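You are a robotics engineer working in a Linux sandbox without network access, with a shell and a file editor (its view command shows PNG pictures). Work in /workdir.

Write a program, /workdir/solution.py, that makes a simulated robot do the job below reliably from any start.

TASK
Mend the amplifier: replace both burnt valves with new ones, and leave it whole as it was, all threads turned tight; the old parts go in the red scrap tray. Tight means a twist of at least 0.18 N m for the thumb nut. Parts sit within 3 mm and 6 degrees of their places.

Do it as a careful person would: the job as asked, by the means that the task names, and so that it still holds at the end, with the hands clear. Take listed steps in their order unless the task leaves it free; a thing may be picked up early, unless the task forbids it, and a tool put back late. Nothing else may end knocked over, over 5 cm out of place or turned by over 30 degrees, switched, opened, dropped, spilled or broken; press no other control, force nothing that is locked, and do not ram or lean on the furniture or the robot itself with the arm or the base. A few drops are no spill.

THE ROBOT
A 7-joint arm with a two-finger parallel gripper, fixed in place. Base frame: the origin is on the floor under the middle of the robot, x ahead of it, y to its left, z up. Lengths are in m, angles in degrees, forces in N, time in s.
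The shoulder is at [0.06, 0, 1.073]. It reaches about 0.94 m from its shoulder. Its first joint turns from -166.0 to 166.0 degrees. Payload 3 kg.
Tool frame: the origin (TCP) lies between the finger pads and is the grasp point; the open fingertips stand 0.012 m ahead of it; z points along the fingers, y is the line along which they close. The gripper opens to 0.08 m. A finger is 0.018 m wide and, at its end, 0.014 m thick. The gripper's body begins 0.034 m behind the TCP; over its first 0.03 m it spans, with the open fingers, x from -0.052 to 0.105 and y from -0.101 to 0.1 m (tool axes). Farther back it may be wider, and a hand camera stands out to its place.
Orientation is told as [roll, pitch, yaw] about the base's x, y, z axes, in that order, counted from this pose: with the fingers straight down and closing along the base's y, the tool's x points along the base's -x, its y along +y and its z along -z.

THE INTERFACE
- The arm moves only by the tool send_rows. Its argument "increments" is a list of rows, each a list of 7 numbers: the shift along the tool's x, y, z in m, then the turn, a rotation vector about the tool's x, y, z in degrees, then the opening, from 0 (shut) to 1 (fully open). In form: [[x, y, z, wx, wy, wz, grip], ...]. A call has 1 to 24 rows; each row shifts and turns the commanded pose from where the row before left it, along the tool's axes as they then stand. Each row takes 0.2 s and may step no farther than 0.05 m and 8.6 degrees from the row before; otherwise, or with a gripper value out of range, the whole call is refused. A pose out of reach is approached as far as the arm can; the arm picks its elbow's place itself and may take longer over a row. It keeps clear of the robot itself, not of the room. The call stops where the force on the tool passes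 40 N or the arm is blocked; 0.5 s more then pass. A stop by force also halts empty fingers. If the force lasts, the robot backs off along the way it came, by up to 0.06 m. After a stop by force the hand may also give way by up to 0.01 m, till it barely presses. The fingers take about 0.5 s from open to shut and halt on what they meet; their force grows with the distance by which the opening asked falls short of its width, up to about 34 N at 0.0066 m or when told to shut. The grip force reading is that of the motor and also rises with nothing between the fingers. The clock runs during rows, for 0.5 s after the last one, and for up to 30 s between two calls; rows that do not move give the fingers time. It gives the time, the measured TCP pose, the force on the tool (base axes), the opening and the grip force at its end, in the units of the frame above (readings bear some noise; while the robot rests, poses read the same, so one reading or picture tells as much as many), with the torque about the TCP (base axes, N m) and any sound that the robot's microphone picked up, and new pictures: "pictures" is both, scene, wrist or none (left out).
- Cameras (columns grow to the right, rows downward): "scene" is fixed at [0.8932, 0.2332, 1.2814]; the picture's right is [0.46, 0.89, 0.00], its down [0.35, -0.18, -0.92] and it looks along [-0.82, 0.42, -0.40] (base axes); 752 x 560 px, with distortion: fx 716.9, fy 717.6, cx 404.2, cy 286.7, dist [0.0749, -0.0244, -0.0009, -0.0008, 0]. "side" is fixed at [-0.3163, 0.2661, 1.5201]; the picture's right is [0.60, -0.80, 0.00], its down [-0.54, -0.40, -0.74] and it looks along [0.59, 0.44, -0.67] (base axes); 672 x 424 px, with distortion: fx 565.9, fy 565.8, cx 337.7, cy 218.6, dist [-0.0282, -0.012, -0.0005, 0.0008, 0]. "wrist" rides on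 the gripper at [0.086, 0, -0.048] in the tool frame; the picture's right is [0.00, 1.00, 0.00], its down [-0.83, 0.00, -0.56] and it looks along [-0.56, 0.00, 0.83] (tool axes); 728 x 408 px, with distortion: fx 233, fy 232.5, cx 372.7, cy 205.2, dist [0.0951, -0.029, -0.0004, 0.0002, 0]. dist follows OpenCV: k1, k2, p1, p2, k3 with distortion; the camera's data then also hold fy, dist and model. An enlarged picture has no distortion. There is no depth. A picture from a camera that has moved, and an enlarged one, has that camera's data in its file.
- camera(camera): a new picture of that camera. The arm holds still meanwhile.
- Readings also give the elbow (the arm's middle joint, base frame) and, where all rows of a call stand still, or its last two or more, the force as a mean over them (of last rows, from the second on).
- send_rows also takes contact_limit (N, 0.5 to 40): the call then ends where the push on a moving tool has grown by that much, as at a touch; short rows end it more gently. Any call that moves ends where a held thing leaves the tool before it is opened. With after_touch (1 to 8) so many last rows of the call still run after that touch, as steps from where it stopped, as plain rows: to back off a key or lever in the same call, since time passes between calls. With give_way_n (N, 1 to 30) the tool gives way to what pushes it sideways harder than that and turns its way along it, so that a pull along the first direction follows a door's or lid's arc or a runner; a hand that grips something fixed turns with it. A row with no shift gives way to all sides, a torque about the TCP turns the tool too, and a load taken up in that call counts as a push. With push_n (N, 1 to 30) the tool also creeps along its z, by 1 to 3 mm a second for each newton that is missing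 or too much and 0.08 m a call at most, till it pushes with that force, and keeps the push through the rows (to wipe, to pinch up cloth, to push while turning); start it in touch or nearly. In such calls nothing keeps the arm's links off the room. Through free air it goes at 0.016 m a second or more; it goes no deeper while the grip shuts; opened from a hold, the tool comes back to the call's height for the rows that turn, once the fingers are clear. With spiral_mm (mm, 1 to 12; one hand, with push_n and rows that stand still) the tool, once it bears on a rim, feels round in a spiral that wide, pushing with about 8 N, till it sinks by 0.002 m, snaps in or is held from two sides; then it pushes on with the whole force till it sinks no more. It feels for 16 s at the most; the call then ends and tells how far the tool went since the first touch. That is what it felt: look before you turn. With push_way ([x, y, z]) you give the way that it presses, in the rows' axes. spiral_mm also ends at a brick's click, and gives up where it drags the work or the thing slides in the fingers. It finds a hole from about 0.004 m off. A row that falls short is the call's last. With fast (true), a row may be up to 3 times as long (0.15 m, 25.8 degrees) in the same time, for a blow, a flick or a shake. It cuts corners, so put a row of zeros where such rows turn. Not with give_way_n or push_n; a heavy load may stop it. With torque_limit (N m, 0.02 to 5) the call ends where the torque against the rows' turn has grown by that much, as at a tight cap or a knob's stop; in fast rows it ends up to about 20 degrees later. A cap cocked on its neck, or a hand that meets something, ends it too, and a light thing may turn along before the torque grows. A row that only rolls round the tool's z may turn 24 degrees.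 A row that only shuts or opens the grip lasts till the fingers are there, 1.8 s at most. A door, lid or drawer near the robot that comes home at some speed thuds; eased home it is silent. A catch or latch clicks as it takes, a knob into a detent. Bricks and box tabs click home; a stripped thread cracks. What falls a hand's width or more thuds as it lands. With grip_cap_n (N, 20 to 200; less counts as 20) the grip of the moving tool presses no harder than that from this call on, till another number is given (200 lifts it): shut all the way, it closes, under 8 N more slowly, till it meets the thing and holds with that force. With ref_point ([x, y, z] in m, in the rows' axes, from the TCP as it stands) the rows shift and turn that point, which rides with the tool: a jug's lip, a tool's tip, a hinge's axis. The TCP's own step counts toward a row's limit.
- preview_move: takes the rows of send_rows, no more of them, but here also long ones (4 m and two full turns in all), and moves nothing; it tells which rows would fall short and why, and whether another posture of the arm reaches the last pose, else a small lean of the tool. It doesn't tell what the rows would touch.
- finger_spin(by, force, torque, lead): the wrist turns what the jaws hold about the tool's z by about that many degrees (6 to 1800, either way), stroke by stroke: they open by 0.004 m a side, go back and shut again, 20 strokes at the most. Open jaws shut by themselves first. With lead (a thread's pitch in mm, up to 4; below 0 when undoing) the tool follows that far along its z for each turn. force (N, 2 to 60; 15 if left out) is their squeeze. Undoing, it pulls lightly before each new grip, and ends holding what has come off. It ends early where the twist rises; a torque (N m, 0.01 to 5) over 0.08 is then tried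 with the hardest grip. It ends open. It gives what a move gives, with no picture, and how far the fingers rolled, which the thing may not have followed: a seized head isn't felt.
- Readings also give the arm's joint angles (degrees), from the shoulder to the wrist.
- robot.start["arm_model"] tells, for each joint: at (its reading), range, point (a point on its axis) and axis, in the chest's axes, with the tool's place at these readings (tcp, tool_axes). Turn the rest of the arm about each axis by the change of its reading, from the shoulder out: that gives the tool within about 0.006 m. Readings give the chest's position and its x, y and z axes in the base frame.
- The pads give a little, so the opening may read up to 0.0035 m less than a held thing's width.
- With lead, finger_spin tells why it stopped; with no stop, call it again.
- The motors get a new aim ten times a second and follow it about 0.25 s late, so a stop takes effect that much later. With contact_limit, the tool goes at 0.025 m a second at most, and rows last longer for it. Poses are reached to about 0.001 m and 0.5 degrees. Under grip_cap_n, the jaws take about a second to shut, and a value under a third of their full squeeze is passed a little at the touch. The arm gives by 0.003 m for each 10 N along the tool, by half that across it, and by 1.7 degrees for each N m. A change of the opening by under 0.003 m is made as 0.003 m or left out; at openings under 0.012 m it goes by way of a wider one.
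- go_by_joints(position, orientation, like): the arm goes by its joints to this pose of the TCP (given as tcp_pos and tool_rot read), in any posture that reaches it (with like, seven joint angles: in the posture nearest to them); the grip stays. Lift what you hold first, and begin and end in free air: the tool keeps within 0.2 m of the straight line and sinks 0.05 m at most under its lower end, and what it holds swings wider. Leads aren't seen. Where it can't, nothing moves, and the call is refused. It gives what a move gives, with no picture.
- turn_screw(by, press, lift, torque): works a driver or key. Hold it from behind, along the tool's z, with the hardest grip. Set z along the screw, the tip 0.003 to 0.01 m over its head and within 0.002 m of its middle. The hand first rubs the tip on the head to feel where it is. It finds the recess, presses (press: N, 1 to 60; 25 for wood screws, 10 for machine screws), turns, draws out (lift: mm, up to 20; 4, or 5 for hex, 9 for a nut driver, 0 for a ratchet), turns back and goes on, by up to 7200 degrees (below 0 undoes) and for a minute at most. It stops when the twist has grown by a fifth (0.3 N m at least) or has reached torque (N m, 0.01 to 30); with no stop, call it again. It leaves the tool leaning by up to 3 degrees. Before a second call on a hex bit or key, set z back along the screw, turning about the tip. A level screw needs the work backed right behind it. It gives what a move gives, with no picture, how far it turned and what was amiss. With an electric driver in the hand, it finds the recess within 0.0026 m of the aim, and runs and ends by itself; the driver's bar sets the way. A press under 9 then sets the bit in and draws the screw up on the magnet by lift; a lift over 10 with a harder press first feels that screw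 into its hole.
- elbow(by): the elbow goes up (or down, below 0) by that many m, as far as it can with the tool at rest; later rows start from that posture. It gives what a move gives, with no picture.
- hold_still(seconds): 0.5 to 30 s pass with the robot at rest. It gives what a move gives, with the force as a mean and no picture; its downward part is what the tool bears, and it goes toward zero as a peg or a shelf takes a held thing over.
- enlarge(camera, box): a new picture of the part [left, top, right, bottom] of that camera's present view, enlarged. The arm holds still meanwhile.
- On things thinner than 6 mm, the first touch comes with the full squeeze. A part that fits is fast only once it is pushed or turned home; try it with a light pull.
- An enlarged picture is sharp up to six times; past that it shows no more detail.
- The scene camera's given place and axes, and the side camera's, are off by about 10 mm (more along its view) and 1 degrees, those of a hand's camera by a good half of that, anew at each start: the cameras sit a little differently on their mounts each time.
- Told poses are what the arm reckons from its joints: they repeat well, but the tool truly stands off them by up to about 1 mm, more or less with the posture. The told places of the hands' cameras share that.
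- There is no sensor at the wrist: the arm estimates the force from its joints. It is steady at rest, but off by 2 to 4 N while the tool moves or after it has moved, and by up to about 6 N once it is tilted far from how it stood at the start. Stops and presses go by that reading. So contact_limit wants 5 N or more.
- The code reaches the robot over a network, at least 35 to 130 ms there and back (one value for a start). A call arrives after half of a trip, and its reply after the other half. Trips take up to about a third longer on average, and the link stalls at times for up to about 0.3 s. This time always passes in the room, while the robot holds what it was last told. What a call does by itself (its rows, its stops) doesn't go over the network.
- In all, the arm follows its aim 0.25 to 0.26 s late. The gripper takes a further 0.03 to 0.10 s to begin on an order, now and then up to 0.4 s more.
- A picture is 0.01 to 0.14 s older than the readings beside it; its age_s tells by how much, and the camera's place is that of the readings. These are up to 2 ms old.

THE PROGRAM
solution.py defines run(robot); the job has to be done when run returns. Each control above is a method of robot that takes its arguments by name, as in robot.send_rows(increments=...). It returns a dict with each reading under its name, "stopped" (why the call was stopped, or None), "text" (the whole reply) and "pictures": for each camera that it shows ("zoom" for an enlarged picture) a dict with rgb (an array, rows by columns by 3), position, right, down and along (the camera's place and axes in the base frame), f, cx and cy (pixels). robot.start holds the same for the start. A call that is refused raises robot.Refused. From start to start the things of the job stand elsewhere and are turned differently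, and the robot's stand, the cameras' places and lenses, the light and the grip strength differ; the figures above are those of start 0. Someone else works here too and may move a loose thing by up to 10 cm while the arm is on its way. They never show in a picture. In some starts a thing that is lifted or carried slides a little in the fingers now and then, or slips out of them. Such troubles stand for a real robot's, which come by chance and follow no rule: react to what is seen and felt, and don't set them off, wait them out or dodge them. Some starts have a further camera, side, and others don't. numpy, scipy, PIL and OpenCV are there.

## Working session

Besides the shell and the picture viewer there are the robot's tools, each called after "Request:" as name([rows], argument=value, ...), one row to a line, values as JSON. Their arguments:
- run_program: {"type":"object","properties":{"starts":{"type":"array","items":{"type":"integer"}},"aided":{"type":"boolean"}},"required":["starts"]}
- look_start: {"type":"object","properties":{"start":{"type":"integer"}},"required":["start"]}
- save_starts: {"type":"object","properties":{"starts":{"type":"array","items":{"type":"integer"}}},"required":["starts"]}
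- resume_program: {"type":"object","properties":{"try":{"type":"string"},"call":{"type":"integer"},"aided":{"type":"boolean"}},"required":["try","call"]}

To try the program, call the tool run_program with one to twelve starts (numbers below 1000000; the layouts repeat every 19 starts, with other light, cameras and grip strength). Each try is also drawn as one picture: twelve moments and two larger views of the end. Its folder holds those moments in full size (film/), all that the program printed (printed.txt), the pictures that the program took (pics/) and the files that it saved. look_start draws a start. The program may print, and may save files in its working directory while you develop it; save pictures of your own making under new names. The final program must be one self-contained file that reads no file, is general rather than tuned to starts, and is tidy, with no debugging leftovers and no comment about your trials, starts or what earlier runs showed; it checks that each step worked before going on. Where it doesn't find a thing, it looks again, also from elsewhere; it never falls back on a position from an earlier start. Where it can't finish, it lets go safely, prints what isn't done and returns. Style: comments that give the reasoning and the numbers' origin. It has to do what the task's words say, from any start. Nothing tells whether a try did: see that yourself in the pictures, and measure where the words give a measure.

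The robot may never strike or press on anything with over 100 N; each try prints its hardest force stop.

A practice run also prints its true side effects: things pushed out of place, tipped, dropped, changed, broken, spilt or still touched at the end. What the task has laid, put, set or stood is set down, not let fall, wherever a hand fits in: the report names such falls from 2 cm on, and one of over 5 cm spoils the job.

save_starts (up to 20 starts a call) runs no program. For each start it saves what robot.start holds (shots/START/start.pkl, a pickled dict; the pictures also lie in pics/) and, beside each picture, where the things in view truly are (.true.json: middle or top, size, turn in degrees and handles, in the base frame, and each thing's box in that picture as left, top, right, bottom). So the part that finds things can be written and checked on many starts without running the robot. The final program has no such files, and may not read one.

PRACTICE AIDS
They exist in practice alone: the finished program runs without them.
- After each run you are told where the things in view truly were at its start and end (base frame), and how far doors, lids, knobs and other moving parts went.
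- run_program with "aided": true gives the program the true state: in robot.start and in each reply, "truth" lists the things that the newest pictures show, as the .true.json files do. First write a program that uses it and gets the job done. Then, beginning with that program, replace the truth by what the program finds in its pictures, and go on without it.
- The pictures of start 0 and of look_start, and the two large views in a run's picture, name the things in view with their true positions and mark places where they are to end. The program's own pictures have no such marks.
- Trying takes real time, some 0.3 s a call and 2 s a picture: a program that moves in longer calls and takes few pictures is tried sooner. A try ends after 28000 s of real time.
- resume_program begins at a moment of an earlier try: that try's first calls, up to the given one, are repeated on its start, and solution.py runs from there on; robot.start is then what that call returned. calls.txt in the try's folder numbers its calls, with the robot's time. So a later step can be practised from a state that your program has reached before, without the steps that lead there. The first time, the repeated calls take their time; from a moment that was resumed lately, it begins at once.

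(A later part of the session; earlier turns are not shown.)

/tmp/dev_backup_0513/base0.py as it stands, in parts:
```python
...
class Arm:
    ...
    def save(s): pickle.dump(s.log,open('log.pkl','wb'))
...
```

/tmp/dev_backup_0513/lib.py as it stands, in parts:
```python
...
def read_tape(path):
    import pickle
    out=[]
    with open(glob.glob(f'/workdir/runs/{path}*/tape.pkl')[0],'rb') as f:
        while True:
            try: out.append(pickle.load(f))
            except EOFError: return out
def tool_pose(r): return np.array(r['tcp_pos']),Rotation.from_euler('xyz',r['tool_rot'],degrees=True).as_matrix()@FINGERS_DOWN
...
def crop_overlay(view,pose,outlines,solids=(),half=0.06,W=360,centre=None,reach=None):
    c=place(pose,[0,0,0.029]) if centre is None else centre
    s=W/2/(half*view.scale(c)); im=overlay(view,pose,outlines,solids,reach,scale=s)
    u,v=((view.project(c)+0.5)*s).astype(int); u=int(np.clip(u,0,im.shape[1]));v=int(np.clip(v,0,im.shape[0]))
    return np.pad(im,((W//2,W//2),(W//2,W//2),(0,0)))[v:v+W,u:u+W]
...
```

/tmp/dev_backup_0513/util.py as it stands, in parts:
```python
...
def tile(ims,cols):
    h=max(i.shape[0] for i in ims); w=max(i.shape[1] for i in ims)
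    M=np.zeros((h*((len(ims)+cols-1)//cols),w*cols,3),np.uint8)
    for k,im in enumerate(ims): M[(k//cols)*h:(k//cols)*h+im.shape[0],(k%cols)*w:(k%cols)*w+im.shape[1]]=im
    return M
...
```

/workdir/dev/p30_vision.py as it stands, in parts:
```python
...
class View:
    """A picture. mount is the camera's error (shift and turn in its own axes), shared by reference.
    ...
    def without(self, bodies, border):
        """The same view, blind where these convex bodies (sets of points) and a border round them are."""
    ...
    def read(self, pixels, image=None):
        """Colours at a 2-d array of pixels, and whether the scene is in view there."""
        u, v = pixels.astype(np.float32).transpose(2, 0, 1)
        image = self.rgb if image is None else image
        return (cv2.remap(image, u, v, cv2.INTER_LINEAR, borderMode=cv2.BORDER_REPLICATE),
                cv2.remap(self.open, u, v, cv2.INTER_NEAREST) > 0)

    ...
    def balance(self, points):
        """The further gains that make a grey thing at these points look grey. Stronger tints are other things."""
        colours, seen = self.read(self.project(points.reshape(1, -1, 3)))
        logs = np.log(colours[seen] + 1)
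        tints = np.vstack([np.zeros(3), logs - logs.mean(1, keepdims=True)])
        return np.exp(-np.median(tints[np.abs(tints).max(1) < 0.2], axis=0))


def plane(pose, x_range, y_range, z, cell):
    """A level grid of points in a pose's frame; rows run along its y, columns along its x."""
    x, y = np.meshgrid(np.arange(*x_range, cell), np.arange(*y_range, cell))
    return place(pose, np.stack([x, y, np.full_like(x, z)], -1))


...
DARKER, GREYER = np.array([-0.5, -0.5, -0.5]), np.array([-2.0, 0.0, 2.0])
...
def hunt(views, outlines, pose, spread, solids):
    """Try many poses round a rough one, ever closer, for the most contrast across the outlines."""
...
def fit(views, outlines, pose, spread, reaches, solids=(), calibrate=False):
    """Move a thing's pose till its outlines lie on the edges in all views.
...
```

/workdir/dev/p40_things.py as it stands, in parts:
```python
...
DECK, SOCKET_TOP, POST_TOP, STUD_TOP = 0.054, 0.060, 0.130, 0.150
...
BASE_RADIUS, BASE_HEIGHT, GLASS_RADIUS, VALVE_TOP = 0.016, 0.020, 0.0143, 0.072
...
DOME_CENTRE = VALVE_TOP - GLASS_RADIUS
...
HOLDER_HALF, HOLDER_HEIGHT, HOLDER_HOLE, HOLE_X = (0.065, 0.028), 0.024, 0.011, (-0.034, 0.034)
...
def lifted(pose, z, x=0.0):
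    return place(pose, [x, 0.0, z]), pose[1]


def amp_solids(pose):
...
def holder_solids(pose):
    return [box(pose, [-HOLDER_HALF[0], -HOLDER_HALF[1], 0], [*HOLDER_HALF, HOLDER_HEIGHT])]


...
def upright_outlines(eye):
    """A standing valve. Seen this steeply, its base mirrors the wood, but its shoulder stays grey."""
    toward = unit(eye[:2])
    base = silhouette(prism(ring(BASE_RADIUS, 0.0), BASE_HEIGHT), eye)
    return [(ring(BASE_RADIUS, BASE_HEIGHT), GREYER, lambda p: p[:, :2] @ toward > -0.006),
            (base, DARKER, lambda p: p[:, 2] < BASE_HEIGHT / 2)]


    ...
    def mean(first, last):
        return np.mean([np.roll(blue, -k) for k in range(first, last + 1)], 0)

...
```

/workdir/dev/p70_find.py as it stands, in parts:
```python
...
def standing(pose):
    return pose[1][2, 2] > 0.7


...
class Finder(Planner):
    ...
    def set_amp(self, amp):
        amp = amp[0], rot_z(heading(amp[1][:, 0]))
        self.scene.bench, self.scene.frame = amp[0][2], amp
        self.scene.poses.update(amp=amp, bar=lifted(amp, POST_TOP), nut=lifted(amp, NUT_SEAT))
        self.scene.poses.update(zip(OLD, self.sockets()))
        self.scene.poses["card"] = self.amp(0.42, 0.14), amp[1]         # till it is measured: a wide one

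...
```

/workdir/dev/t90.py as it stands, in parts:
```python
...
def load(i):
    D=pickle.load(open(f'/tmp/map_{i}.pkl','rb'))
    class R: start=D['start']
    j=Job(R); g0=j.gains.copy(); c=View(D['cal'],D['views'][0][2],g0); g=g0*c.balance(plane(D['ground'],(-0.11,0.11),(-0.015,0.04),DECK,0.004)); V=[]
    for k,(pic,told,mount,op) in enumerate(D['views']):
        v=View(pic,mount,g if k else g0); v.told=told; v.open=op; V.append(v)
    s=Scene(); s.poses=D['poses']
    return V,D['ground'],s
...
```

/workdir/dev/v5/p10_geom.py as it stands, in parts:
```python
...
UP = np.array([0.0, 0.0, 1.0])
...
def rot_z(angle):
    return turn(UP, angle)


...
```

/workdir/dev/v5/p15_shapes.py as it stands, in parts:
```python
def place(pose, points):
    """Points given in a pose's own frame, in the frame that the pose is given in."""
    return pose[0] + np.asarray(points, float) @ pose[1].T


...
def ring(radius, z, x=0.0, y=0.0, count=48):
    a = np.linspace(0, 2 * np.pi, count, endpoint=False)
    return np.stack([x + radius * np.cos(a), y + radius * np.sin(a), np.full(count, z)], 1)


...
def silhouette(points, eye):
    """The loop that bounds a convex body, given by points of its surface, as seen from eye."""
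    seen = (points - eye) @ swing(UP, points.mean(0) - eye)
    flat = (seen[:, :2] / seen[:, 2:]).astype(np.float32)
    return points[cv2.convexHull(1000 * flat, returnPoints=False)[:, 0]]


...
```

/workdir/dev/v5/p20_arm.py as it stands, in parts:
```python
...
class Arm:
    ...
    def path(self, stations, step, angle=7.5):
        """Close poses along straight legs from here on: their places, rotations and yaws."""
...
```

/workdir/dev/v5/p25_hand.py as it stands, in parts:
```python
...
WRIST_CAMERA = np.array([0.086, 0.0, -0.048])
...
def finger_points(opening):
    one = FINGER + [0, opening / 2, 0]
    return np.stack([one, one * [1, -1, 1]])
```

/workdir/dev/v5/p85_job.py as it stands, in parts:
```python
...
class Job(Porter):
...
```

View /workdir/runs/043_start310/film.png

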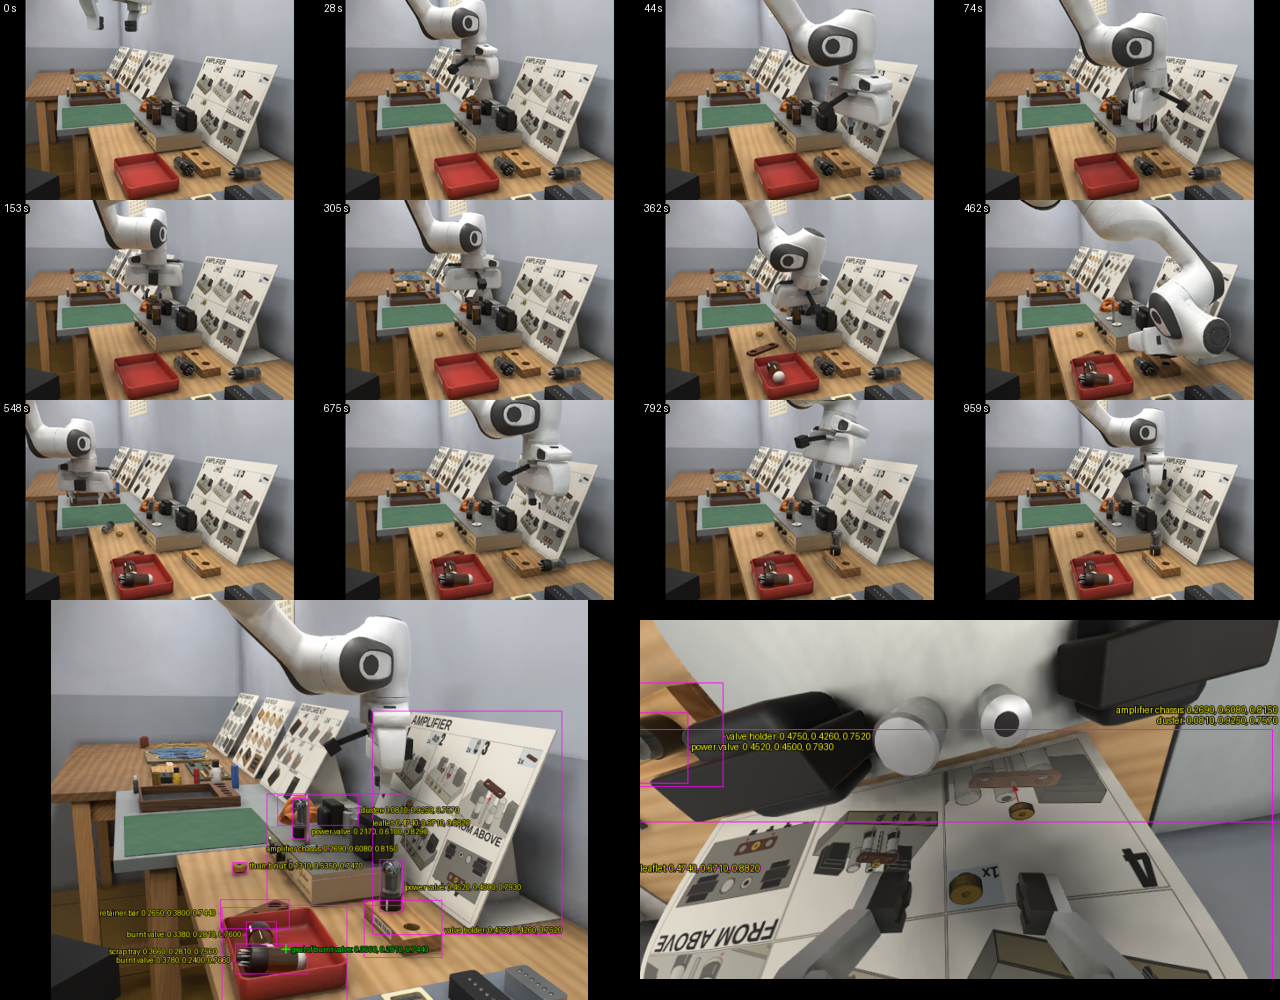

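```bash
cd /workdir/dev; cat pv; ALL=1 W=150 ./lg 043_start310 216 226; ALL=1 W=100 ./lg 043_start310 298 312; ./pv 043_start310 159 160 217 222 223 233 306 308 211
```

```text
#!/usr/bin/env python3
import sys,os; sys.path.insert(0,'/workdir/dev')
from lib import *
pics(sys.argv[1],[int(a) for a in sys.argv[2:]],int(os.environ.get('W',480)),int(os.environ.get('C',3)))
#216 send_r 5r t601 [0.4511,0.4501,0.8516] [0,-10,78] F [0,0,0] Tz 0.24 o 0.0385 0 q [55,25,-6,123,18,24,-44] 
#217 enlarge wrist [170,95,569,319]
@217 confirm new 1 0.5895 [0.1447,-0.372,-0.0253] -0.0
#218 send_r 19r contact=6.0 t605 [0.4517,0.4505,0.8078] [0,-10,78] F [1,0,-1] Tz 0.26 o 0.0385 0 q [53,31,-4,122,19,20,-45] 
@218 lower [0.2628,0.5481,0.4298]
#219 send_r 1r grip_ca=40.0 t606 [0.4516,0.4505,0.8078] [0,-10,78] F [0,-1,-1] Tz 0.18 o 0.0275 31 q [53,30,-4,122,19,19,-45] 
#220 send_r 4r t608 [0.4518,0.4505,0.8532] [0,-10,78] F [-2,-1,0] Tz -0.05 o 0.027 30 q [54,25,-5,123,16,24,-43] 
#221 send_r 14r t611 [0.2715,0.5579,0.8894] [0,-10,90] F [0,0,0] Tz 0.23 o 0.027 31 q [69,20,0,124,9,27,-28] 
#222 enlarge wrist [94,100,642,408]
#223 enlarge wrist [68,11,728,380]
@223 confirm amp 0.9817 [0.7096,-0.2549,0.0366] -0.0321
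#224 send_r 23r contact=6.0 t614 [0.2703,0.5572,0.8727] [0,-10,90] F [-1,0,2] Tz 0.17 o 0.027 31 q [70,22,0,124,8,25,-28] stopped in row 10: TOUCH
@224 lower [-0.0795,0.1913,29.3313]
#225 send_r 1r t615 [0.2703,0.5568,0.8783] [0,-10,90] F [0,-1,-1] Tz 0.01 o 0.027 30 q [70,21,0,124,8,26,-28] 
#226 send_r 19r contact=6.0 t617 [0.2704,0.5573,0.8728] [0,-10,90] F [0,0,1] Tz 0.12 o 0.027 31 q [69,22,0,124,8,25,-28] stopped in row 6: TOUCH
@226 lower [0.0205,0.2913,29.4313]
@226 MISHAP amp: new 1 does not snap into its socket
#298 send_r 1r t762 [0.4527,0.4484,0.802] [-1,70,-45] F [-1,1,-1] Tz 0.44 o 0.0382 0 q [56,53,-29,99
#299 send_r 4r t764 [0.4522,0.4487,0.8461] [-1,70,-45] F [-2,2,0] Tz 0.08 o 0.0382 0 q [57,47,-30,10
#300 send_r 16r t768 [0.4984,0.4019,0.8932] [0,0,0] F [-1,-1,-2] Tz 0.14 o 0.0382 0 q [96,37,-56,115
#301 elbow by=0.038 t769 [0.4981,0.4016,0.893] [0,0,0] F [-2,-1,0] Tz 0.08 o 0.0382 0 q [71,24,-29,1
#302 enlarge wrist [213,24,594,237]
#303 send_r 9r t772 [0.518,0.3835,0.8679] [0,0,60] F [0,0,-1] Tz 0.24 o 0.0382 0 q [56,26,-16,117,11
#304 enlarge wrist [259,86,633,296]
@304 examine holder 0.8674 [275.9275,52.187,7.9043] 179.7135
#305 send_r 4r t774 [0.4222,0.4516,0.8913] [0,0,60] F [0,0,-2] Tz 0.24 o 0.0382 0 q [65,20,-14,121,8
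#306 enlarge wrist [190,121,479,283]
#307 send_r 3r t775 [0.473,0.4298,0.892] [0,0,75] F [0,1,1] Tz 0.15 o 0.0382 0 q [58,22,-12,117,7,41
#308 enlarge wrist [263,122,551,283]
@308 examine new 1 0.4404 [239.5681,58.8183,52.9053] -179.9514
#309 send_r 3r t777 [0.4229,0.4514,0.8914] [0,0,60] F [-1,0,-1] Tz 0.14 o 0.0382 0 q [66,20,-15,121,
#310 enlarge wrist [192,120,481,282]
#311 send_r 3r t778 [0.4741,0.4298,0.8916] [0,0,75] F [0,0,0] Tz 0.07 o 0.0382 0 q [59,23,-13,117,8,
#312 enlarge wrist [263,121,553,283]
@312 examine new 1 0.4443 [239.4248,58.7068,52.8895] 179.7135
```

View /workdir/pics/a.png

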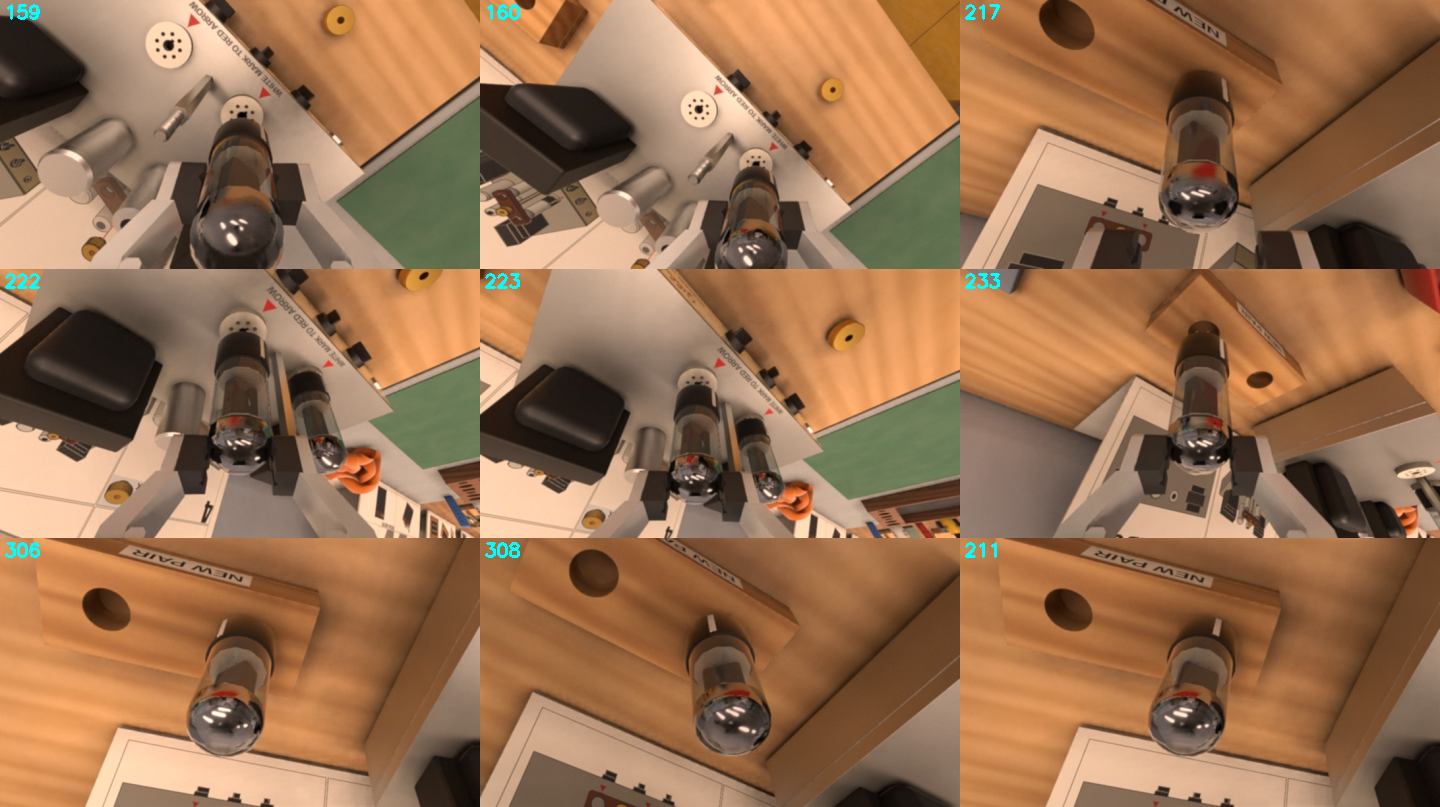

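```bash
cd /workdir/dev; cat > t92.py <<'E'
from lib import *
import os,collections,re
C=collections.Counter()
for d in sorted(glob.glob('/workdir/runs/0*')):
    if not os.path.exists(d+'/tape.pkl'): continue
    run=os.path.basename(d)
    if int(run[:3])<20: continue
    t=read_tape(run); last=None
    for n,(name,k,r) in enumerate(t):
        if not isinstance(r,dict) or 'tcp_pos' not in r or name in('camera','enlarge'): continue
        if isinstance(k,dict) and k.get('spiral_mm'):
            txt=[l for l in r['text'].split('\n') if not re.match(r'(time|tcp_pos|tool_rot|wrist_force|torque|opening|grasp_force|joint|elbow|chest|mean)',l)]
            print(run,n,k['spiral_mm'],np.round(1000*(np.array(r['tcp_pos'])-last['tcp_pos']),1),round(r['time']-last['time'],1),r['stopped'],[kk for kk in r if kk not in last], str(txt)[:200] if not r['stopped'] else '')
        last=r
E
python3 t92.py 2>&1 | cut -c1-330 | tail -32; W=170 ./lg 043_start310 60 125 | grep -v "^#"
```

```text
024_start88 291 4 [ 1.2 -0.9 -5.7] 3.8 stopped in row 3: it sank and bears again, or is held from two sides; the commanded pose is now the measured one ['mean force', 'the tool went since the first touch', 'stopped in row 3'] 
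030_start5 113 4 [ 0.2 -0.7 -5.4] 4.9 stopped in row 3: it sank and bears again, or is held from two sides; the commanded pose is now the measured one ['mean force', 'the tool went since the first touch', 'stopped in row 3'] 
032_start1 123 4 [ -0.3  -0.3 -19.8] 3.1 stopped in row 3: it sank and bears again, or is held from two sides; the commanded pose is now the measured one ['mean force', 'the tool went since the first touch', 'stopped in row 3'] 
032_start1 145 4 [-2.1 -0.5 -5.9] 4.5 stopped in row 3: it sank and bears again, or is held from two sides; the commanded pose is now the measured one ['mean force', 'the tool went since the first touch', 'stopped in row 3'] 
032_start1 197 4 [ -1.4  -1.2 -19.2] 7.6 stopped in row 3: it sank and bears again, or is held from two sides; the commanded pose is now the measured one ['mean force', 'the tool went since the first touch', 'stopped in row 3'] 
032_start1 219 4 [-2.2  0.3 -6. ] 4.5 stopped in row 3: it sank and bears again, or is held from two sides; the commanded pose is now the measured one ['mean force', 'the tool went since the first touch', 'stopped in row 3'] 
033_start1 123 4 [ -0.3  -0.3 -19.8] 3.1 stopped in row 3: it sank and bears again, or is held from two sides; the commanded pose is now the measured one ['mean force', 'the tool went since the first touch', 'stopped in row 3'] 
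033_start1 145 4 [-2.1 -0.5 -5.9] 4.5 stopped in row 3: it sank and bears again, or is held from two sides; the commanded pose is now the measured one ['mean force', 'the tool went since the first touch', 'stopped in row 3'] 
033_start1 197 4 [ -1.4  -1.2 -19.2] 7.6 stopped in row 3: it sank and bears again, or is held from two sides; the commanded pose is now the measured one ['mean force', 'the tool went since the first touch', 'stopped in row 3'] 
033_start1 219 4 [-2.2  0.3 -6. ] 4.5 stopped in row 3: it sank and bears again, or is held from two sides; the commanded pose is now the measured one ['mean force', 'the tool went since the first touch', 'stopped in row 3'] 
033_start1 359 4 [ -1.1  -1.3 -19.1] 8.1 stopped in row 3: it sank and bears again, or is held from two sides; the commanded pose is now the measured one ['mean force', 'the tool went since the first touch', 'stopped in row 3'] 
033_start1 381 4 [-2.3  0.8 -6. ] 4.5 stopped in row 3: it sank and bears again, or is held from two sides; the commanded pose is now the measured one ['mean force', 'the tool went since the first touch', 'stopped in row 3'] 
033_start1 441 4 [ -0.5  -0.9 -19.8] 3.8 stopped in row 3: it sank and bears again, or is held from two sides; the commanded pose is now the measured one ['mean force', 'the tool went since the first touch', 'stopped in row 3'] 
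035_start200 196 8 [ 3.2 -2.7 -9.5] 6.2 stopped in row 3: it sank and bears again, or is held from two sides; the commanded pose is now the measured one ['mean force', 'the tool went since the first touch', 'stopped in row 3'] 
035_start202 304 4 [-2.2  0.8 -5.7] 4.5 stopped in row 3: it sank and bears again, or is held from two sides; the commanded pose is now the measured one ['mean force', 'the tool went since the first touch', 'stopped in row 3'] 
035_start205 145 8 [ 2.9  2.3 -9.7] 5.9 stopped in row 3: it sank and bears again, or is held from two sides; the commanded pose is now the measured one ['mean force', 'the tool went since the first touch', 'stopped in row 3'] 
035_start205 271 4 [ -0.1  -1.8 -19.2] 6.1 stopped in row 3: it sank and bears again, or is held from two sides; the commanded pose is now the measured one ['mean force', 'the tool went since the first touch', 'stopped in row 3'] 
035_start206 140 8 [ 2.4 -3.3 -9.4] 6.4 stopped in row 3: it sank and bears again, or is held from two sides; the commanded pose is now the measured one ['mean force', 'the tool went since the first touch', 'stopped in row 3'] 
035_start206 259 4 [-0.8  0.1 -5.4] 12.4 stopped in row 3: it sank and bears again, or is held from two sides; the commanded pose is now the measured one ['mean force', 'the tool went since the first touch', 'stopped in row 3'] 
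035_start207 163 4 [ -0.9   1.  -12.7] 2.9 stopped in row 3: it sank and bears again, or is held from two sides; the commanded pose is now the measured one ['mean force', 'the tool went since the first touch', 'stopped in row 3'] 
036_start211 166 4 [  1.    1.4 -12.5] 3.6 stopped in row 3: it sank and bears again, or is held from two sides; the commanded pose is now the measured one ['mean force', 'the tool went since the first touch', 'stopped in row 3'] 
036_start212 164 4 [  0.    1.6 -12.6] 2.7 stopped in row 3: it sank and bears again, or is held from two sides; the commanded pose is now the measured one ['mean force', 'the tool went since the first touch', 'stopped in row 3'] 
036_start215 258 4 [-1.   1.  -5.7] 3.0 stopped in row 3: it sank and bears again, or is held from two sides; the commanded pose is now the measured one ['mean force', 'the tool went since the first touch', 'stopped in row 3'] 
036_start216 217 4 [-0.9  1.2 -6.1] 2.4 stopped in row 3: it sank and bears again, or is held from two sides; the commanded pose is now the measured one ['mean force', 'the tool went since the first touch', 'stopped in row 3'] 
036_start217 141 8 [  0.6   0.7 -10.2] 2.9 stopped in row 3: it sank and bears again, or is held from two sides; the commanded pose is now the measured one ['mean force', 'the tool went since the first touch', 'stopped in row 3'] 
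037_start210 172 4 [ -0.3  -0.5 -11.1] 2.8 stopped in row 3: it sank and bears again, or is held from two sides; the commanded pose is now the measured one ['mean force', 'the tool went since the first touch', 'stopped in row 3'] 
037_start210 233 4 [ -2.2  -0.6 -12.7] 4.8 stopped in row 3: it sank and bears again, or is held from two sides; the commanded pose is now the measured one ['mean force', 'the tool went since the first touch', 'stopped in row 3'] 
037_start220 421 4 [  0.3  -1.9 -19.4] 6.9 stopped in row 3: it sank and bears again, or is held from two sides; the commanded pose is now the measured one ['mean force', 'the tool went since the first touch', 'stopped in row 3'] 
038_start300 241 4 [  2.7  -0.3 -12.5] 4.4 stopped in row 3: it sank and bears again, or is held from two sides; the commanded pose is now the measured one ['mean force', 'the tool went since the first touch', 'stopped in row 3'] 
039_start304 141 8 [ 0.6 -2.7 -9.3] 4.3 stopped in row 3: it sank and bears again, or is held from two sides; the commanded pose is now the measured one ['mean force', 'the tool went since the first touch', 'stopped in row 3'] 
039_start306 144 8 [ 1.7 -4.9 -9.3] 6.9 stopped in row 3: it sank and bears again, or is held from two sides; the commanded pose is now the measured one ['mean force', 'the tool went since the first touch', 'stopped in row 3'] 
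039_start311 217 4 [-0.5 -0.5 -4.4] 2.2 stopped in row 3: it sank and bears again, or is held from two sides; the commanded pose is now the measured one ['mean force', 'the tool went since the first touch', 'stopped in row 3'] 
@63 lower [-0.1728,0.3209,2.1313]
@69 examine nut 0.9898 [-45.568,-114.3067,7.9514] 44.9991
@69 PLAN bar 3.346 [0.0,0.0,13.8] [0.0,0.0,-1.0] 32.0 goal [89.8534,-129.4028,8.0]
@71 confirm bar 0.9653 [-0.2013,0.2054,-0.249] 0.1012
@72 lower [-0.7091,0.2217,-0.1687]
@78 lower [-0.1458,0.2596,0.0313]
@84 examine bar 0.9138 [89.8433,-129.3909,8.0713] -60.1609
@84 PLAN old 0 4.1195 [0.0,0.0,44.0] [0.6428,0.0,-0.766] 28.6 goal [274.4176,-136.4548,32.2023]
@86 confirm old 0 0.4247 [-0.5652,0.0556,-0.0002] 0.0
@87 lower [0.1614,0.052,0.2313]
@93 confirm tray 0.8142 [1.489,-1.2275,0.0942] -0.4056
@94 lower [-0.2201,0.4619,-0.571]
@98 examine tray 0.8516 [296.7235,-115.8431,7.4403] 1.6414
@98 scrap 1.12 [0.47,0.12]
@98 PLAN old 1 5.1808 [0.0,0.0,44.0] [0.342,0.0,-0.9397] 28.6 goal [336.8001,-118.0826,32.1194]
@100 confirm old 1 0.5077 [-0.2561,0.5104,0.0077] -0.0
@101 lower [0.1205,-0.2087,0.3313]
@106 confirm tray 0.9131 [0.6263,-0.0179,-0.3385] -0.0873
@107 lower [0.1134,-0.1766,12.9103]
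@109 lower [-0.1866,-0.4766,-13.6897]
@113 examine tray 0.7554 [300.981,-127.5898,7.0095] -2.2663
@113 scrap 2.3733 [0.81,0.79]
@113 PLAN new 0 7.9479 [-5.0,0.0,10.0] [1.0,0.0,-0.0] 32.0 goal [29.4835,-145.6995,15.6762]
@115 confirm new 0 0.7036 [-0.0069,0.2095,-0.0687] 0.0049
@116 lower [0.3447,0.9319,-0.4815]
@122 lower [-0.503,0.0231,-0.6049]
```

```bash
cd /workdir/dev; cat lib.py; cat dbg.py | head -60; cat t64.py
```

```text
import glob
exec(''.join(open(f).read() for f in sorted(glob.glob('/workdir/dev/p[0-8][0-9]_*.py'))))
import util, pickle, time, sys
def read_tape(path):
    import pickle
    out=[]
    with open(glob.glob(f'/workdir/runs/{path}*/tape.pkl')[0],'rb') as f:
        while True:
            try: out.append(pickle.load(f))
            except EOFError: return out
def tool_pose(r): return np.array(r['tcp_pos']),Rotation.from_euler('xyz',r['tool_rot'],degrees=True).as_matrix()@FINGERS_DOWN
def tape_views(tape,mount):
    out={}
    for n,(name,k,r) in enumerate(tape):
        if n and 'tcp_pos' in r and name not in('camera','enlarge'): last=r
        if name in('camera','enlarge'):
            pic=list(r['pictures'].values())[0]
            out[n]=View(pic,mount).without(list(place(tool_pose(last),finger_points(last['opening']))),0.003)
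    return out
def tape_truth(tape):
    out={}
    for name,k,r in tape:
        for t in r.get('truth') or []:
            out.setdefault(t['name'],[])
            if not any(u.get('centre')==t.get('centre') for u in out[t['name']]): out[t['name']].append({k:v for k,v in t.items() if k!='box'})
    return out
def overlay(view,pose,outlines,solids=(),reach=None,scale=1,im=None):
    if im is None:
        im=view.picture['rgb'].copy(); im[view.open==0]=im[view.open==0]//2+[0,0,60]
        im=cv2.resize(im,None,fx=scale,fy=scale,interpolation=cv2.INTER_CUBIC)
    for loop,*_ in outlines(local(pose,view.pose()[0])):
        pts=place(pose,subdivide(loop,0.002)); pts=pts[view.sees(pts,solids)]
        for u,v in (view.project(pts)+0.5)*scale-0.5:
            if 0<=u<im.shape[1]-1 and 0<=v<im.shape[0]-1: im[int(round(v)),int(round(u))]=(0,255,255)
    if reach:
        p,n,e,w=find_edges(view,pose,outlines,reach,solids,0.0)
        for (u,v),ww in zip((e+0.5)*scale-0.5,w):
            if ww>0.2 and 0<=u<im.shape[1]-1 and 0<=v<im.shape[0]-1: im[int(round(v)),int(round(u))]=(0,255,0)
    return im
import os
def calibrated(run):
    tape=read_tape(run); mount=np.zeros(6); V=list(tape_views(tape,mount).values()); T=tape_truth(tape)
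    b=T['retainer bar'][0]; true=(np.array(b['centre'])-0.134*UP,rot_z(b['yaw']))
    fn=f'/tmp/cal_{run}.pkl'
    if os.path.exists(fn): amp,m=pickle.load(open(fn,'rb')); mount+=m
    else:
        amp,share=fit(V[1:7],whole_amp_outlines,true,[0.02,0.02,0.02,0.03,0.03,5],[0.014,0.01,0.006,0.003,0.002,0.0015,0.001],assembled_solids(true),True)
        pickle.dump((amp,mount),open(fn,'wb'))
    return tape,V,T,amp
RUNS=['012_start%d'%i for i in (20,21,22,23,24,26,31,33,37)]+['011_start32']
def crop_overlay(view,pose,outlines,solids=(),half=0.06,W=360,centre=None,reach=None):
    c=place(pose,[0,0,0.029]) if centre is None else centre
    s=W/2/(half*view.scale(c)); im=overlay(view,pose,outlines,solids,reach,scale=s)
    u,v=((view.project(c)+0.5)*s).astype(int); u=int(np.clip(u,0,im.shape[1]));v=int(np.clip(v,0,im.shape[0]))
    return np.pad(im,((W//2,W//2),(W//2,W//2),(0,0)))[v:v+W,u:u+W]
def layout(i,clutter=True):
    P=pickle.load(open('/workdir/dev/layouts.pkl','rb'))[i]
    class R: start=pickle.load(open(f'/workdir/shots/{i}/start.pkl','rb'))
    m=Handler(R); m.scene.poses=P; amp=P['amp']
    if clutter:
        m.scene.clutter=[box(amp,[0.425,-0.2,0],[1.0,0.14,0.04]),box(amp,[-1,-0.22,0],[-0.19,0.4,0.04])]; m.scene.edge=-0.22
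    return m
def draw_scene(m,extra=(),xr=(-0.2,0.5),yr=(-0.25,0.22),cell=0.001,z=0.016,text=''):
    amp=m.scene.poses['amp']; pts=plane(amp,xr,yr,z,cell); im=np.full(pts.shape[:2]+(3,),235,np.uint8)
    for s in m.scene.clutter: im[s(pts)<0]=(170,170,200)
    col=dict(amp=(120,120,120),tray=(220,40,40),holder=(200,150,80),card=(200,200,150),new=(30,30,120),old=(100,60,0),bar=(120,60,40),nut=(220,200,0))
    for n,p in m.scene.poses.items():
        im[nearest(SOLIDS[kind(n)](p),pts)<0]=col[kind(n)]
        if kind(n) in('new','old'): im[nearest(SOLIDS[kind(n)](p),pts+0.05*UP)<0]=(0,160,255)
    r=np.linalg.norm((pts-m.kin.shoulder)[...,:2],axis=-1); im[np.abs(r-0.80)<cell/2]=(0,180,0)
    for points,c in extra:
        for x,y,_ in local(amp,points): cv2.circle(im,(int((x-xr[0])/cell),int((y-yr[0])/cell)),1,c,-1)
    im=im[::-1].copy(); cv2.putText(im,text,(4,18),0,0.6,(0,0,0),2); return im
_H={'np':np}; exec(open('/workdir/dev/tape.py').read().split('RESUME=None')[0],_H)
def say(*a,**k):
    print(*[np.round(x,4).tolist() if isinstance(x,(np.ndarray,np.floating,float)) else x for x in a])
VERBOSE=False
_H['_LOGFILE']='/tmp/replay_log.txt'
def replay(run,upto=10**6):
    return _H['Tape'](None,read_tape(run),upto,None)
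def pics(run,ns,W=520,cols=3,fn='/workdir/pics/a.png'):
    tape=read_tape(run); ims=[]
    for n in ns:
        rgb=list(tape[n][2]['pictures'].values())[0]['rgb']; im=cv2.resize(rgb,(W,int(W*rgb.shape[0]/rgb.shape[1])),interpolation=cv2.INTER_AREA)
        cv2.putText(im,str(n),(4,18),0,0.6,(0,255,255),2); ims.append(im)
    util.save(fn,util.tile(ims,cols))

import pickle
LOG=[]
def say(*a):
    with open('log.txt','a') as f: print(*a,file=f)
def show(a,tag=''):
    r=a.reply
    extra=[l[:150] for l in r['text'].split('\n') if l.split(':')[0] not in ('time','tcp_pos','tool_rot','wrist_force','torque','opening','grasp_force','joint angles','elbow','chest position','chest axes','joints allow a turn about the tool\'s z of','mean force','stops so far','stopped')]
    say(tag,'t',r['time'],r['tcp_pos'],r['tool_rot'],'F',r['wrist_force'],'T',r['torque'],'open',r['opening'],r['grasp_force'],'q',np.round(a.q).astype(int).tolist(),extra)
def rec(a,r,key,tag):
    p=r['pictures'][key]; LOG.append(dict(tag=tag,pic=p,p=a.p.copy(),R=a.R.copy(),truth=r.get('truth'))); pickle.dump(LOG,open('log.pkl','wb')); return r
def pic(a,cam='wrist',tag=''): return rec(a,a.robot.camera(camera=cam),cam,tag)
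def zoom_at(a,P,k=4,tag=''):
    c=a.R.T@(np.array(P)-a.p)-np.array([0.086,0,-0.048])
    z=c@[-0.5626,0,0.8267]; u=372.7+233*c[1]/z; v=205.2+233*(c@[-0.8267,0,-0.5626])/z
    w,h=364/k,204/k
    u=np.clip(u,w,728-w);v=np.clip(v,h,408-h)
    return rec(a,a.robot.enlarge(camera='wrist',box=[int(b) for b in [u-w,v-h,u+w,v+h]]),'zoom',tag)
def zoom_fixed(a,cam,P,half,tag=''):
    sc=CAMS[cam]
    d=P-sc['position']; z=d@sc['along']; u=sc['cx']+sc['f']*(d@sc['right'])/z; v=sc['cy']+sc['f']*(d@sc['down'])/z
    h=half/z*sc['f']
    return rec(a,a.robot.enlarge(camera=cam,box=[int(b) for b in [max(0,u-h*1.34),max(0,v-h),u+h*1.34,v+h]]),'zoom',tag)
def truth(r,name): return [t for t in r['truth'] if t['name']==name]
def tell(r,*names):
    for n in names:
        for t in truth(r,n): say('   ',n,t['centre'],t['yaw'],t['tilt'])
CAMS={}
from mock import *
# things dropped in awkward places: what does the planner do?
def case(i,name,xy,R,level=0.0,stage=1):
    def change(j):
        s=j.survey
        def survey():
            s(); f=j.scene.frame; P=j.scene.poses
            P['nut']=resting('nut',place(f,[-0.05,-0.16,0]),np.eye(3))
            if name!='nut': P['bar']=resting('bar',place(f,[-0.14,-0.14,0]),f[1]@rot_z(90))
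            P[name]=resting(kind(name),place(f,[*xy,level]),f[1]@R)
        j.survey=survey
        adv=j.advance
        def advance(steps):
            if not j.strays(): raise GiveUp('recovered')
            adv(steps)
        j.advance=advance
    print(name,xy,end=': '); mock(i,change); print('   ',[l for l in LOG if l.startswith('DRAG')])
C=[(1,'nut',(0.109,-0.052),rot_z(170)@rot_y(42)),(2,'nut',(0.022,-0.070),rot_y(180)),(3,'bar',(0.0,-0.085),np.eye(3)),(4,'bar',(-0.04,-0.074),np.eye(3)),
   (5,'nut',(0.08,-0.052),rot_z(0)@rot_y(90)),(6,'nut',(0.0,-0.024),rot_z(0)@rot_y(90),DECK),(7,'nut',(0.01,0.03),rot_y(180),DECK),(8,'bar',(-0.003,0.0325),np.eye(3),DECK),(9,'nut',(0.07,0.03),rot_z(90)@rot_y(90),DECK),(10,'old 0',(0.0,-0.075),rot_z(15)@rot_y(92))]
for k in map(int,sys.argv[1:]): case(*C[k])
```

```bash
cd /workdir/dev; cat > t93.py <<'E'
"""collect the looks at standing valves (holder holes and sockets)"""
from lib import *
import re,os
out=[]
for d in sorted(glob.glob('/workdir/runs/0*_start*')):
    run=os.path.basename(d)
    if int(run[:3])<35 or not os.path.exists(d+'/tape.pkl'): continue
    log=open(d+'/log.txt').read(); m=re.findall(r'calibrate (\[[^\]]*\]) (\S+) \S+ (\[[^\]]*\])',log)
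    if not m: continue
    t=read_tape(run)
    if len(t)<30 or run[:3] in('037','038'): continue
    class R: start=t[0][2]
    j=Job(R); j.mount[:]=eval(m[-1][2]); j.set_amp((np.array(eval(m[-1][0])),rot_z(float(m[-1][1])))); f=j.scene.frame
    def view(n):
        last=[r for name,k,r in t[:n] if name not in('camera','enlarge')][-1]
        v=View(list(t[n][2]['pictures'].values())[0],j.mount,j.gains); T=tool_pose(last); v.told=place(T,WRIST_CAMERA),v.told[1]
        return v.without(place(T,finger_points(last['opening'])),0.002)
    ns=[n for n,(name,k,r) in enumerate(t) if name in('camera','enlarge')]
    j.gains*=view(ns[1]).balance(plane(f, (-0.11, 0.11), (-0.015, 0.04), DECK, 0.004))
    n=0; holder=None
    for l in log.split('\n'):
        if l.startswith('#'): n=int(l[1:].split()[0])
        e=re.match(r'(examine|confirm) (holder|new \d|old \d) (\S+) (\[[^\]]*\]) (\S+)',l)
        if not e or e[1]=='confirm': continue
        p=np.array(eval(e[4]))/1000
        if e[2]=='holder':
            if float(e[3])>0.45: holder=(place(f,[p[0],p[1],0]),f[1]@rot_z(float(e[5])))
        elif abs(p[2]-0.053)<0.0015 and holder:
            hole=min([lifted(holder,HOLDER_HEIGHT,x) for x in HOLE_X],key=lambda h:np.linalg.norm(h[0]-place(f,p)))
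            pair=[k for k in ns if k<=n][-2:]
            if pair[-1]<40 and any(o['run']==run and o['n']==n and o['hole'] is hole for o in out): continue
            vs=[view(k) for k in pair]
            out.append(dict(run=run,n=n,share=float(e[3]),found=place(f,p),hole=hole,holder=holder,amp=f,views=[(v.picture,v.told,v.mount.copy(),v.open) for v in vs],gains=j.gains.copy()))
pickle.dump(out,open('/tmp/standing.pkl','wb'))
print(len(out)); print(np.sort([o['share'] for o in out]).round(2))
E
python3 t93.py
```

```text
139
[0.14 0.14 0.14 0.15 0.15 0.15 0.15 0.16 0.16 0.16 0.17 0.17 0.17 0.17
 0.17 0.17 0.17 0.17 0.18 0.18 0.18 0.18 0.18 0.18 0.18 0.19 0.19 0.19
 0.19 0.19 0.19 0.19 0.19 0.19 0.19 0.19 0.2  0.2  0.2  0.21 0.21 0.21
 0.21 0.21 0.21 0.21 0.21 0.21 0.21 0.21 0.22 0.22 0.22 0.22 0.22 0.23
 0.23 0.23 0.24 0.24 0.24 0.24 0.25 0.26 0.26 0.26 0.26 0.27 0.28 0.4
 0.44 0.44 0.55 0.58 0.58 0.59 0.6  0.6  0.61 0.61 0.61 0.62 0.62 0.62
 0.62 0.62 0.63 0.63 0.63 0.64 0.64 0.64 0.64 0.65 0.65 0.65 0.65 0.65
 0.65 0.66 0.66 0.66 0.67 0.67 0.68 0.68 0.68 0.68 0.68 0.68 0.68 0.68
 0.69 0.69 0.69 0.69 0.69 0.7  0.7  0.7  0.7  0.7  0.7  0.7  0.7  0.71
 0.72 0.72 0.72 0.72 0.73 0.74 0.74 0.75 0.75 0.75 0.77 0.77 0.8 ]
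```

```bash
cd /workdir/dev; cat p15_shapes.py | sed -n 1,76p; cat > t94.py <<'E'
from lib import *
D=pickle.load(open('/tmp/standing.pkl','rb'))
def views(o):
    V=[]
    for pic,told,mount,op in o['views']:
        v=View(pic,mount,o['gains']); v.told=told; v.open=op; V.append(v)
    return V
def dome_outlines(eye):
    dome=np.vstack([ring(GLASS_RADIUS*np.cos(a),DOME_CENTRE+GLASS_RADIUS*np.sin(a)) for a in np.radians(range(-40,90,8))])
    return upright_outlines(eye)+[(silhouette(dome,eye),DARKER,lambda p:p[:,2]>DOME_CENTRE-0.002)]
if __name__=='__main__':
    sel=[o for o in D if 0.3<o['share']<0.56]+[o for o in D if o['share']>0.56][::11]
    ims=[]
    for o in sel:
        print(o['run'],o['n'],o['share'],np.round(1000*(o['found']-o['hole'][0]),1))
        ims.append(crop_overlay(views(o)[0],o['hole'],dome_outlines,half=0.045,W=280,centre=place(o['hole'],[0,0,0.04])))
    util.save('/workdir/pics/a.png',util.tile(ims,5))
E
python3 t94.py
```

```text
def place(pose, points):
    """Points given in a pose's own frame, in the frame that the pose is given in."""
    return pose[0] + np.asarray(points, float) @ pose[1].T


def local(pose, points):
    return (np.asarray(points, float) - pose[0]) @ pose[1]


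def chain(a, b):
    return place(a, b[0]), a[1] @ b[1]


def inverse(pose):
    return -pose[0] @ pose[1], pose[1].T


def ring(radius, z, x=0.0, y=0.0, count=48):
    a = np.linspace(0, 2 * np.pi, count, endpoint=False)
    return np.stack([x + radius * np.cos(a), y + radius * np.sin(a), np.full(count, z)], 1)


def rounded_rectangle(half_x, half_y, radius, z):
    corner = ring(radius, z, count=24)
    return np.vstack([np.roll(corner, -6 * k, 0)[:7] + [sx * (half_x - radius), sy * (half_y - radius), 0]
                      for k, (sx, sy) in enumerate([(1, 1), (-1, 1), (-1, -1), (1, -1)])])


def subdivide(loop, spacing):
    """Evenly spaced points round a closed loop."""
    closed = np.vstack([loop, loop[:1]])
    along = np.concatenate([[0], np.cumsum(np.linalg.norm(np.diff(closed, axis=0), axis=1))])
    at = np.linspace(0, along[-1], max(8, int(along[-1] / spacing)), endpoint=False)
    return np.stack([np.interp(at, along, closed[:, k]) for k in range(3)], 1)


def silhouette(points, eye):
    """The loop that bounds a convex body, given by points of its surface, as seen from eye."""
    seen = (points - eye) @ swing(UP, points.mean(0) - eye)
    flat = (seen[:, :2] / seen[:, 2:]).astype(np.float32)
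    return points[cv2.convexHull(1000 * flat, returnPoints=False)[:, 0]]


# Solids are functions that give the signed distance of points (base frame) from them.

def overshoot(excess):
    return np.linalg.norm(np.maximum(excess, 0), axis=-1) + np.minimum(excess.max(-1), 0)


def box(pose, low, high):
    middle, half = np.add(high, low) / 2, np.subtract(high, low) / 2
    return lambda points: overshoot(np.abs(local(pose, points) - middle) - half)


def cylinder(pose, radius, low, high, x=0.0, y=0.0):
    def distance(points):
        p = local(pose, points) - [x, y, (low + high) / 2]
        return overshoot(np.stack([np.hypot(p[..., 0], p[..., 1]) - radius,
                                   np.abs(p[..., 2]) - (high - low) / 2], -1))
    return distance


def capsule(pose, radius, low, high):
    def distance(points):
        p = local(pose, points)
        return np.linalg.norm(p - np.clip(p, [0, 0, low], [0, 0, high]), axis=-1) - radius
    return distance


def nearest(solids, points):
    distance = np.full(np.shape(points)[:-1], np.inf)
    for solid in solids:
        distance = np.minimum(distance, solid(points))
    return distance

036_start218 207 0.4031 [ 3.2  6.4 29.5]
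043_start310 150 0.5535 [ 0.8 -0.2 29.1]
043_start310 308 0.4404 [ 2.9  6.2 28.9]
043_start310 312 0.4443 [ 2.7  6.3 28.9]
035_start200 146 0.6522 [-0.5  1.1 29.3]
035_start205 230 0.6492 [ 0.5  0.3 28.9]
036_start210 153 0.6494 [ 0.  -0.7 29. ]
036_start215 205 0.6891 [ 0.7 -0.9 29.2]
039_start302 147 0.681 [ 0.8 -0.2 29.1]
039_start307 149 0.6089 [-1.8  0.5 28.9]
```

View /workdir/pics/a.png

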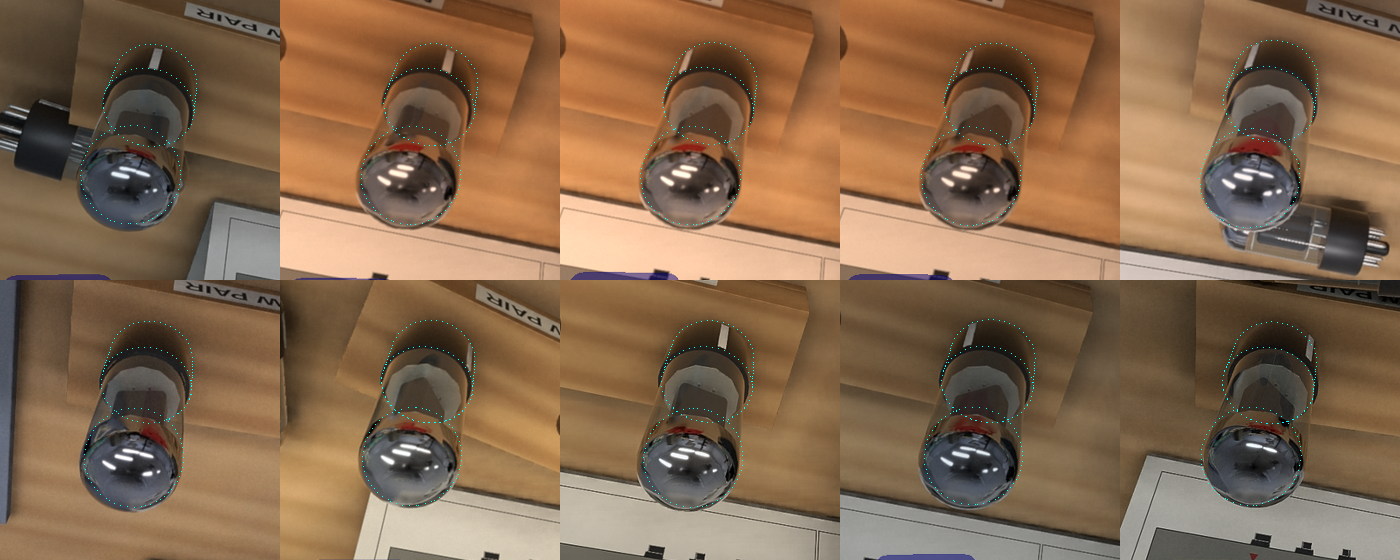

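```bash
cd /workdir/dev; cat > t95.py <<'E'
from t94 import *
def mk(contrast,low):
    dome=np.vstack([ring(GLASS_RADIUS*np.cos(a),DOME_CENTRE+GLASS_RADIUS*np.sin(a)) for a in np.radians(range(-40,90,8))])
    return lambda eye: upright_outlines(eye)+[(silhouette(dome,eye),contrast,lambda p:p[:,2]>DOME_CENTRE+low)]
VAR=dict(a=(upright_outlines,0.0012),b=(mk(DARKER,0),0.003),c=(mk(None,0),0.003),d=(mk(DARKER,0),0.0015),e=(mk(None,0),0.0015),f=(mk(None,0.003),0.0015))
for key in sys.argv[1:]:
    O,sp=VAR[key]; pos=[];neg=[];off=[]
    for o in D:
        V=views(o); solids=holder_solids(o['holder'])+amp_solids(o['amp'])
        pose=hunt(V,O,o['hole'],[sp,sp,0,0,0,0],solids)
        pose,share=fit(V,O,pose,[0.002,0.002,0.0003,0.1,0.1,0.01],[0.0015,0.001],solids)
        (pos if o['share']>0.35 else neg).append(share)
        if o['share']>0.35: off.append(1000*np.linalg.norm((pose[0]-o['hole'][0])[:2]))
    print(key,'pos',np.sort(pos)[:6].round(2),np.median(pos).round(2),'neg',np.sort(neg)[-5:].round(2),'off',np.median(off).round(2),np.sort(off)[-5:].round(1),flush=True)
E
./mk t95.py a b c d e f
```

```text
a pos [0.4  0.46 0.46 0.56 0.56 0.59] 0.67 neg [0.24 0.25 0.26 0.26 0.26] off 1.06 [1.9 1.9 4.8 4.9 4.9]
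c pos [0.56 0.6  0.61 0.61 0.62 0.62] 0.71 neg [0.29 0.3  0.3  0.31 0.33] off 1.03 [1.8 1.8 1.8 1.9 2. ]
e pos [0.53 0.61 0.61 0.62 0.62 0.63] 0.72 neg [0.3  0.3  0.3  0.33 0.34] off 1.0 [1.8 1.8 1.8 1.9 2. ]
b pos [0.5  0.51 0.54 0.54 0.55 0.56] 0.63 neg [0.24 0.24 0.25 0.29 0.29] off 1.04 [1.8 1.9 2.  2.  2.8]
d pos [0.52 0.54 0.54 0.54 0.54 0.56] 0.62 neg [0.24 0.25 0.25 0.27 0.28] off 1.03 [1.8 1.9 1.9 2.  2.7]
f pos [0.49 0.6  0.6  0.6  0.61 0.61] 0.71 neg [0.29 0.3  0.3  0.31 0.32] off 1.05 [1.8 1.9 1.9 2.1 2.9]
```

```bash
cd /workdir/dev; cat > t96.py <<'E'
from t94 import *
def mk(r,zc):
    dome=np.vstack([ring(r*np.cos(a),zc+r*np.sin(a)) for a in np.radians(range(-40,90,8))])
    return lambda eye: upright_outlines(eye)+[(silhouette(dome,eye),None,lambda p:p[:,2]>zc)]
for key in sys.argv[1:]:
    dr,dz=map(float,key.split(',')); O=mk(GLASS_RADIUS+dr/1000,DOME_CENTRE+dz/1000); pos=[];off=[];hol=[]
    for o in [o for o in D if o['share']>0.56][::2]:
        V=views(o); solids=holder_solids(o['holder'])+amp_solids(o['amp'])
        pose=np.append(o['found'][:2],o['hole'][0][2]),o['hole'][1]
        pose,share=fit(V,O,pose,[0.002,0.002,0.0003,0.1,0.1,0.01],[0.0015,0.001],solids)
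        pos.append(share); off.append(1000*(pose[0]-o['found']+0.029*UP)@o['amp'][1]); hol.append(1000*(pose[0]-o['hole'][0])@o['amp'][1])
    print(key,np.mean(pos).round(3),np.mean(off,0).round(2),np.std(off,0).round(2),'vs hole',np.mean(hol,0).round(2),np.std(hol,0).round(2),flush=True)
E
./mk t96.py 0,0 0,1 0.5,0 0.5,1 0,2 -0.5,1
```

```text
0,0 0.721 [-0.04  0.06 -0.1 ] [0.08 0.11 0.22] vs hole [0.36 0.13 0.04] [0.76 0.76 0.04]
0.5,0 0.727 [-0.01  0.1  -0.07] [0.07 0.1  0.24] vs hole [0.39 0.17 0.07] [0.74 0.73 0.07]
0,2 0.752 [ 0.01  0.   -0.16] [0.07 0.1  0.21] vs hole [ 0.41  0.08 -0.02] [0.74 0.74 0.05]
0,1 0.728 [-0.03  0.07 -0.06] [0.08 0.11 0.22] vs hole [0.37 0.15 0.07] [0.74 0.74 0.05]
0.5,1 0.763 [ 0.01  0.03 -0.16] [0.07 0.1  0.2 ] vs hole [ 0.41  0.11 -0.03] [0.73 0.74 0.07]
-0.5,1 0.716 [-0.04  0.06 -0.12] [0.06 0.11 0.21] vs hole [0.36 0.14 0.02] [0.76 0.76 0.04]
```

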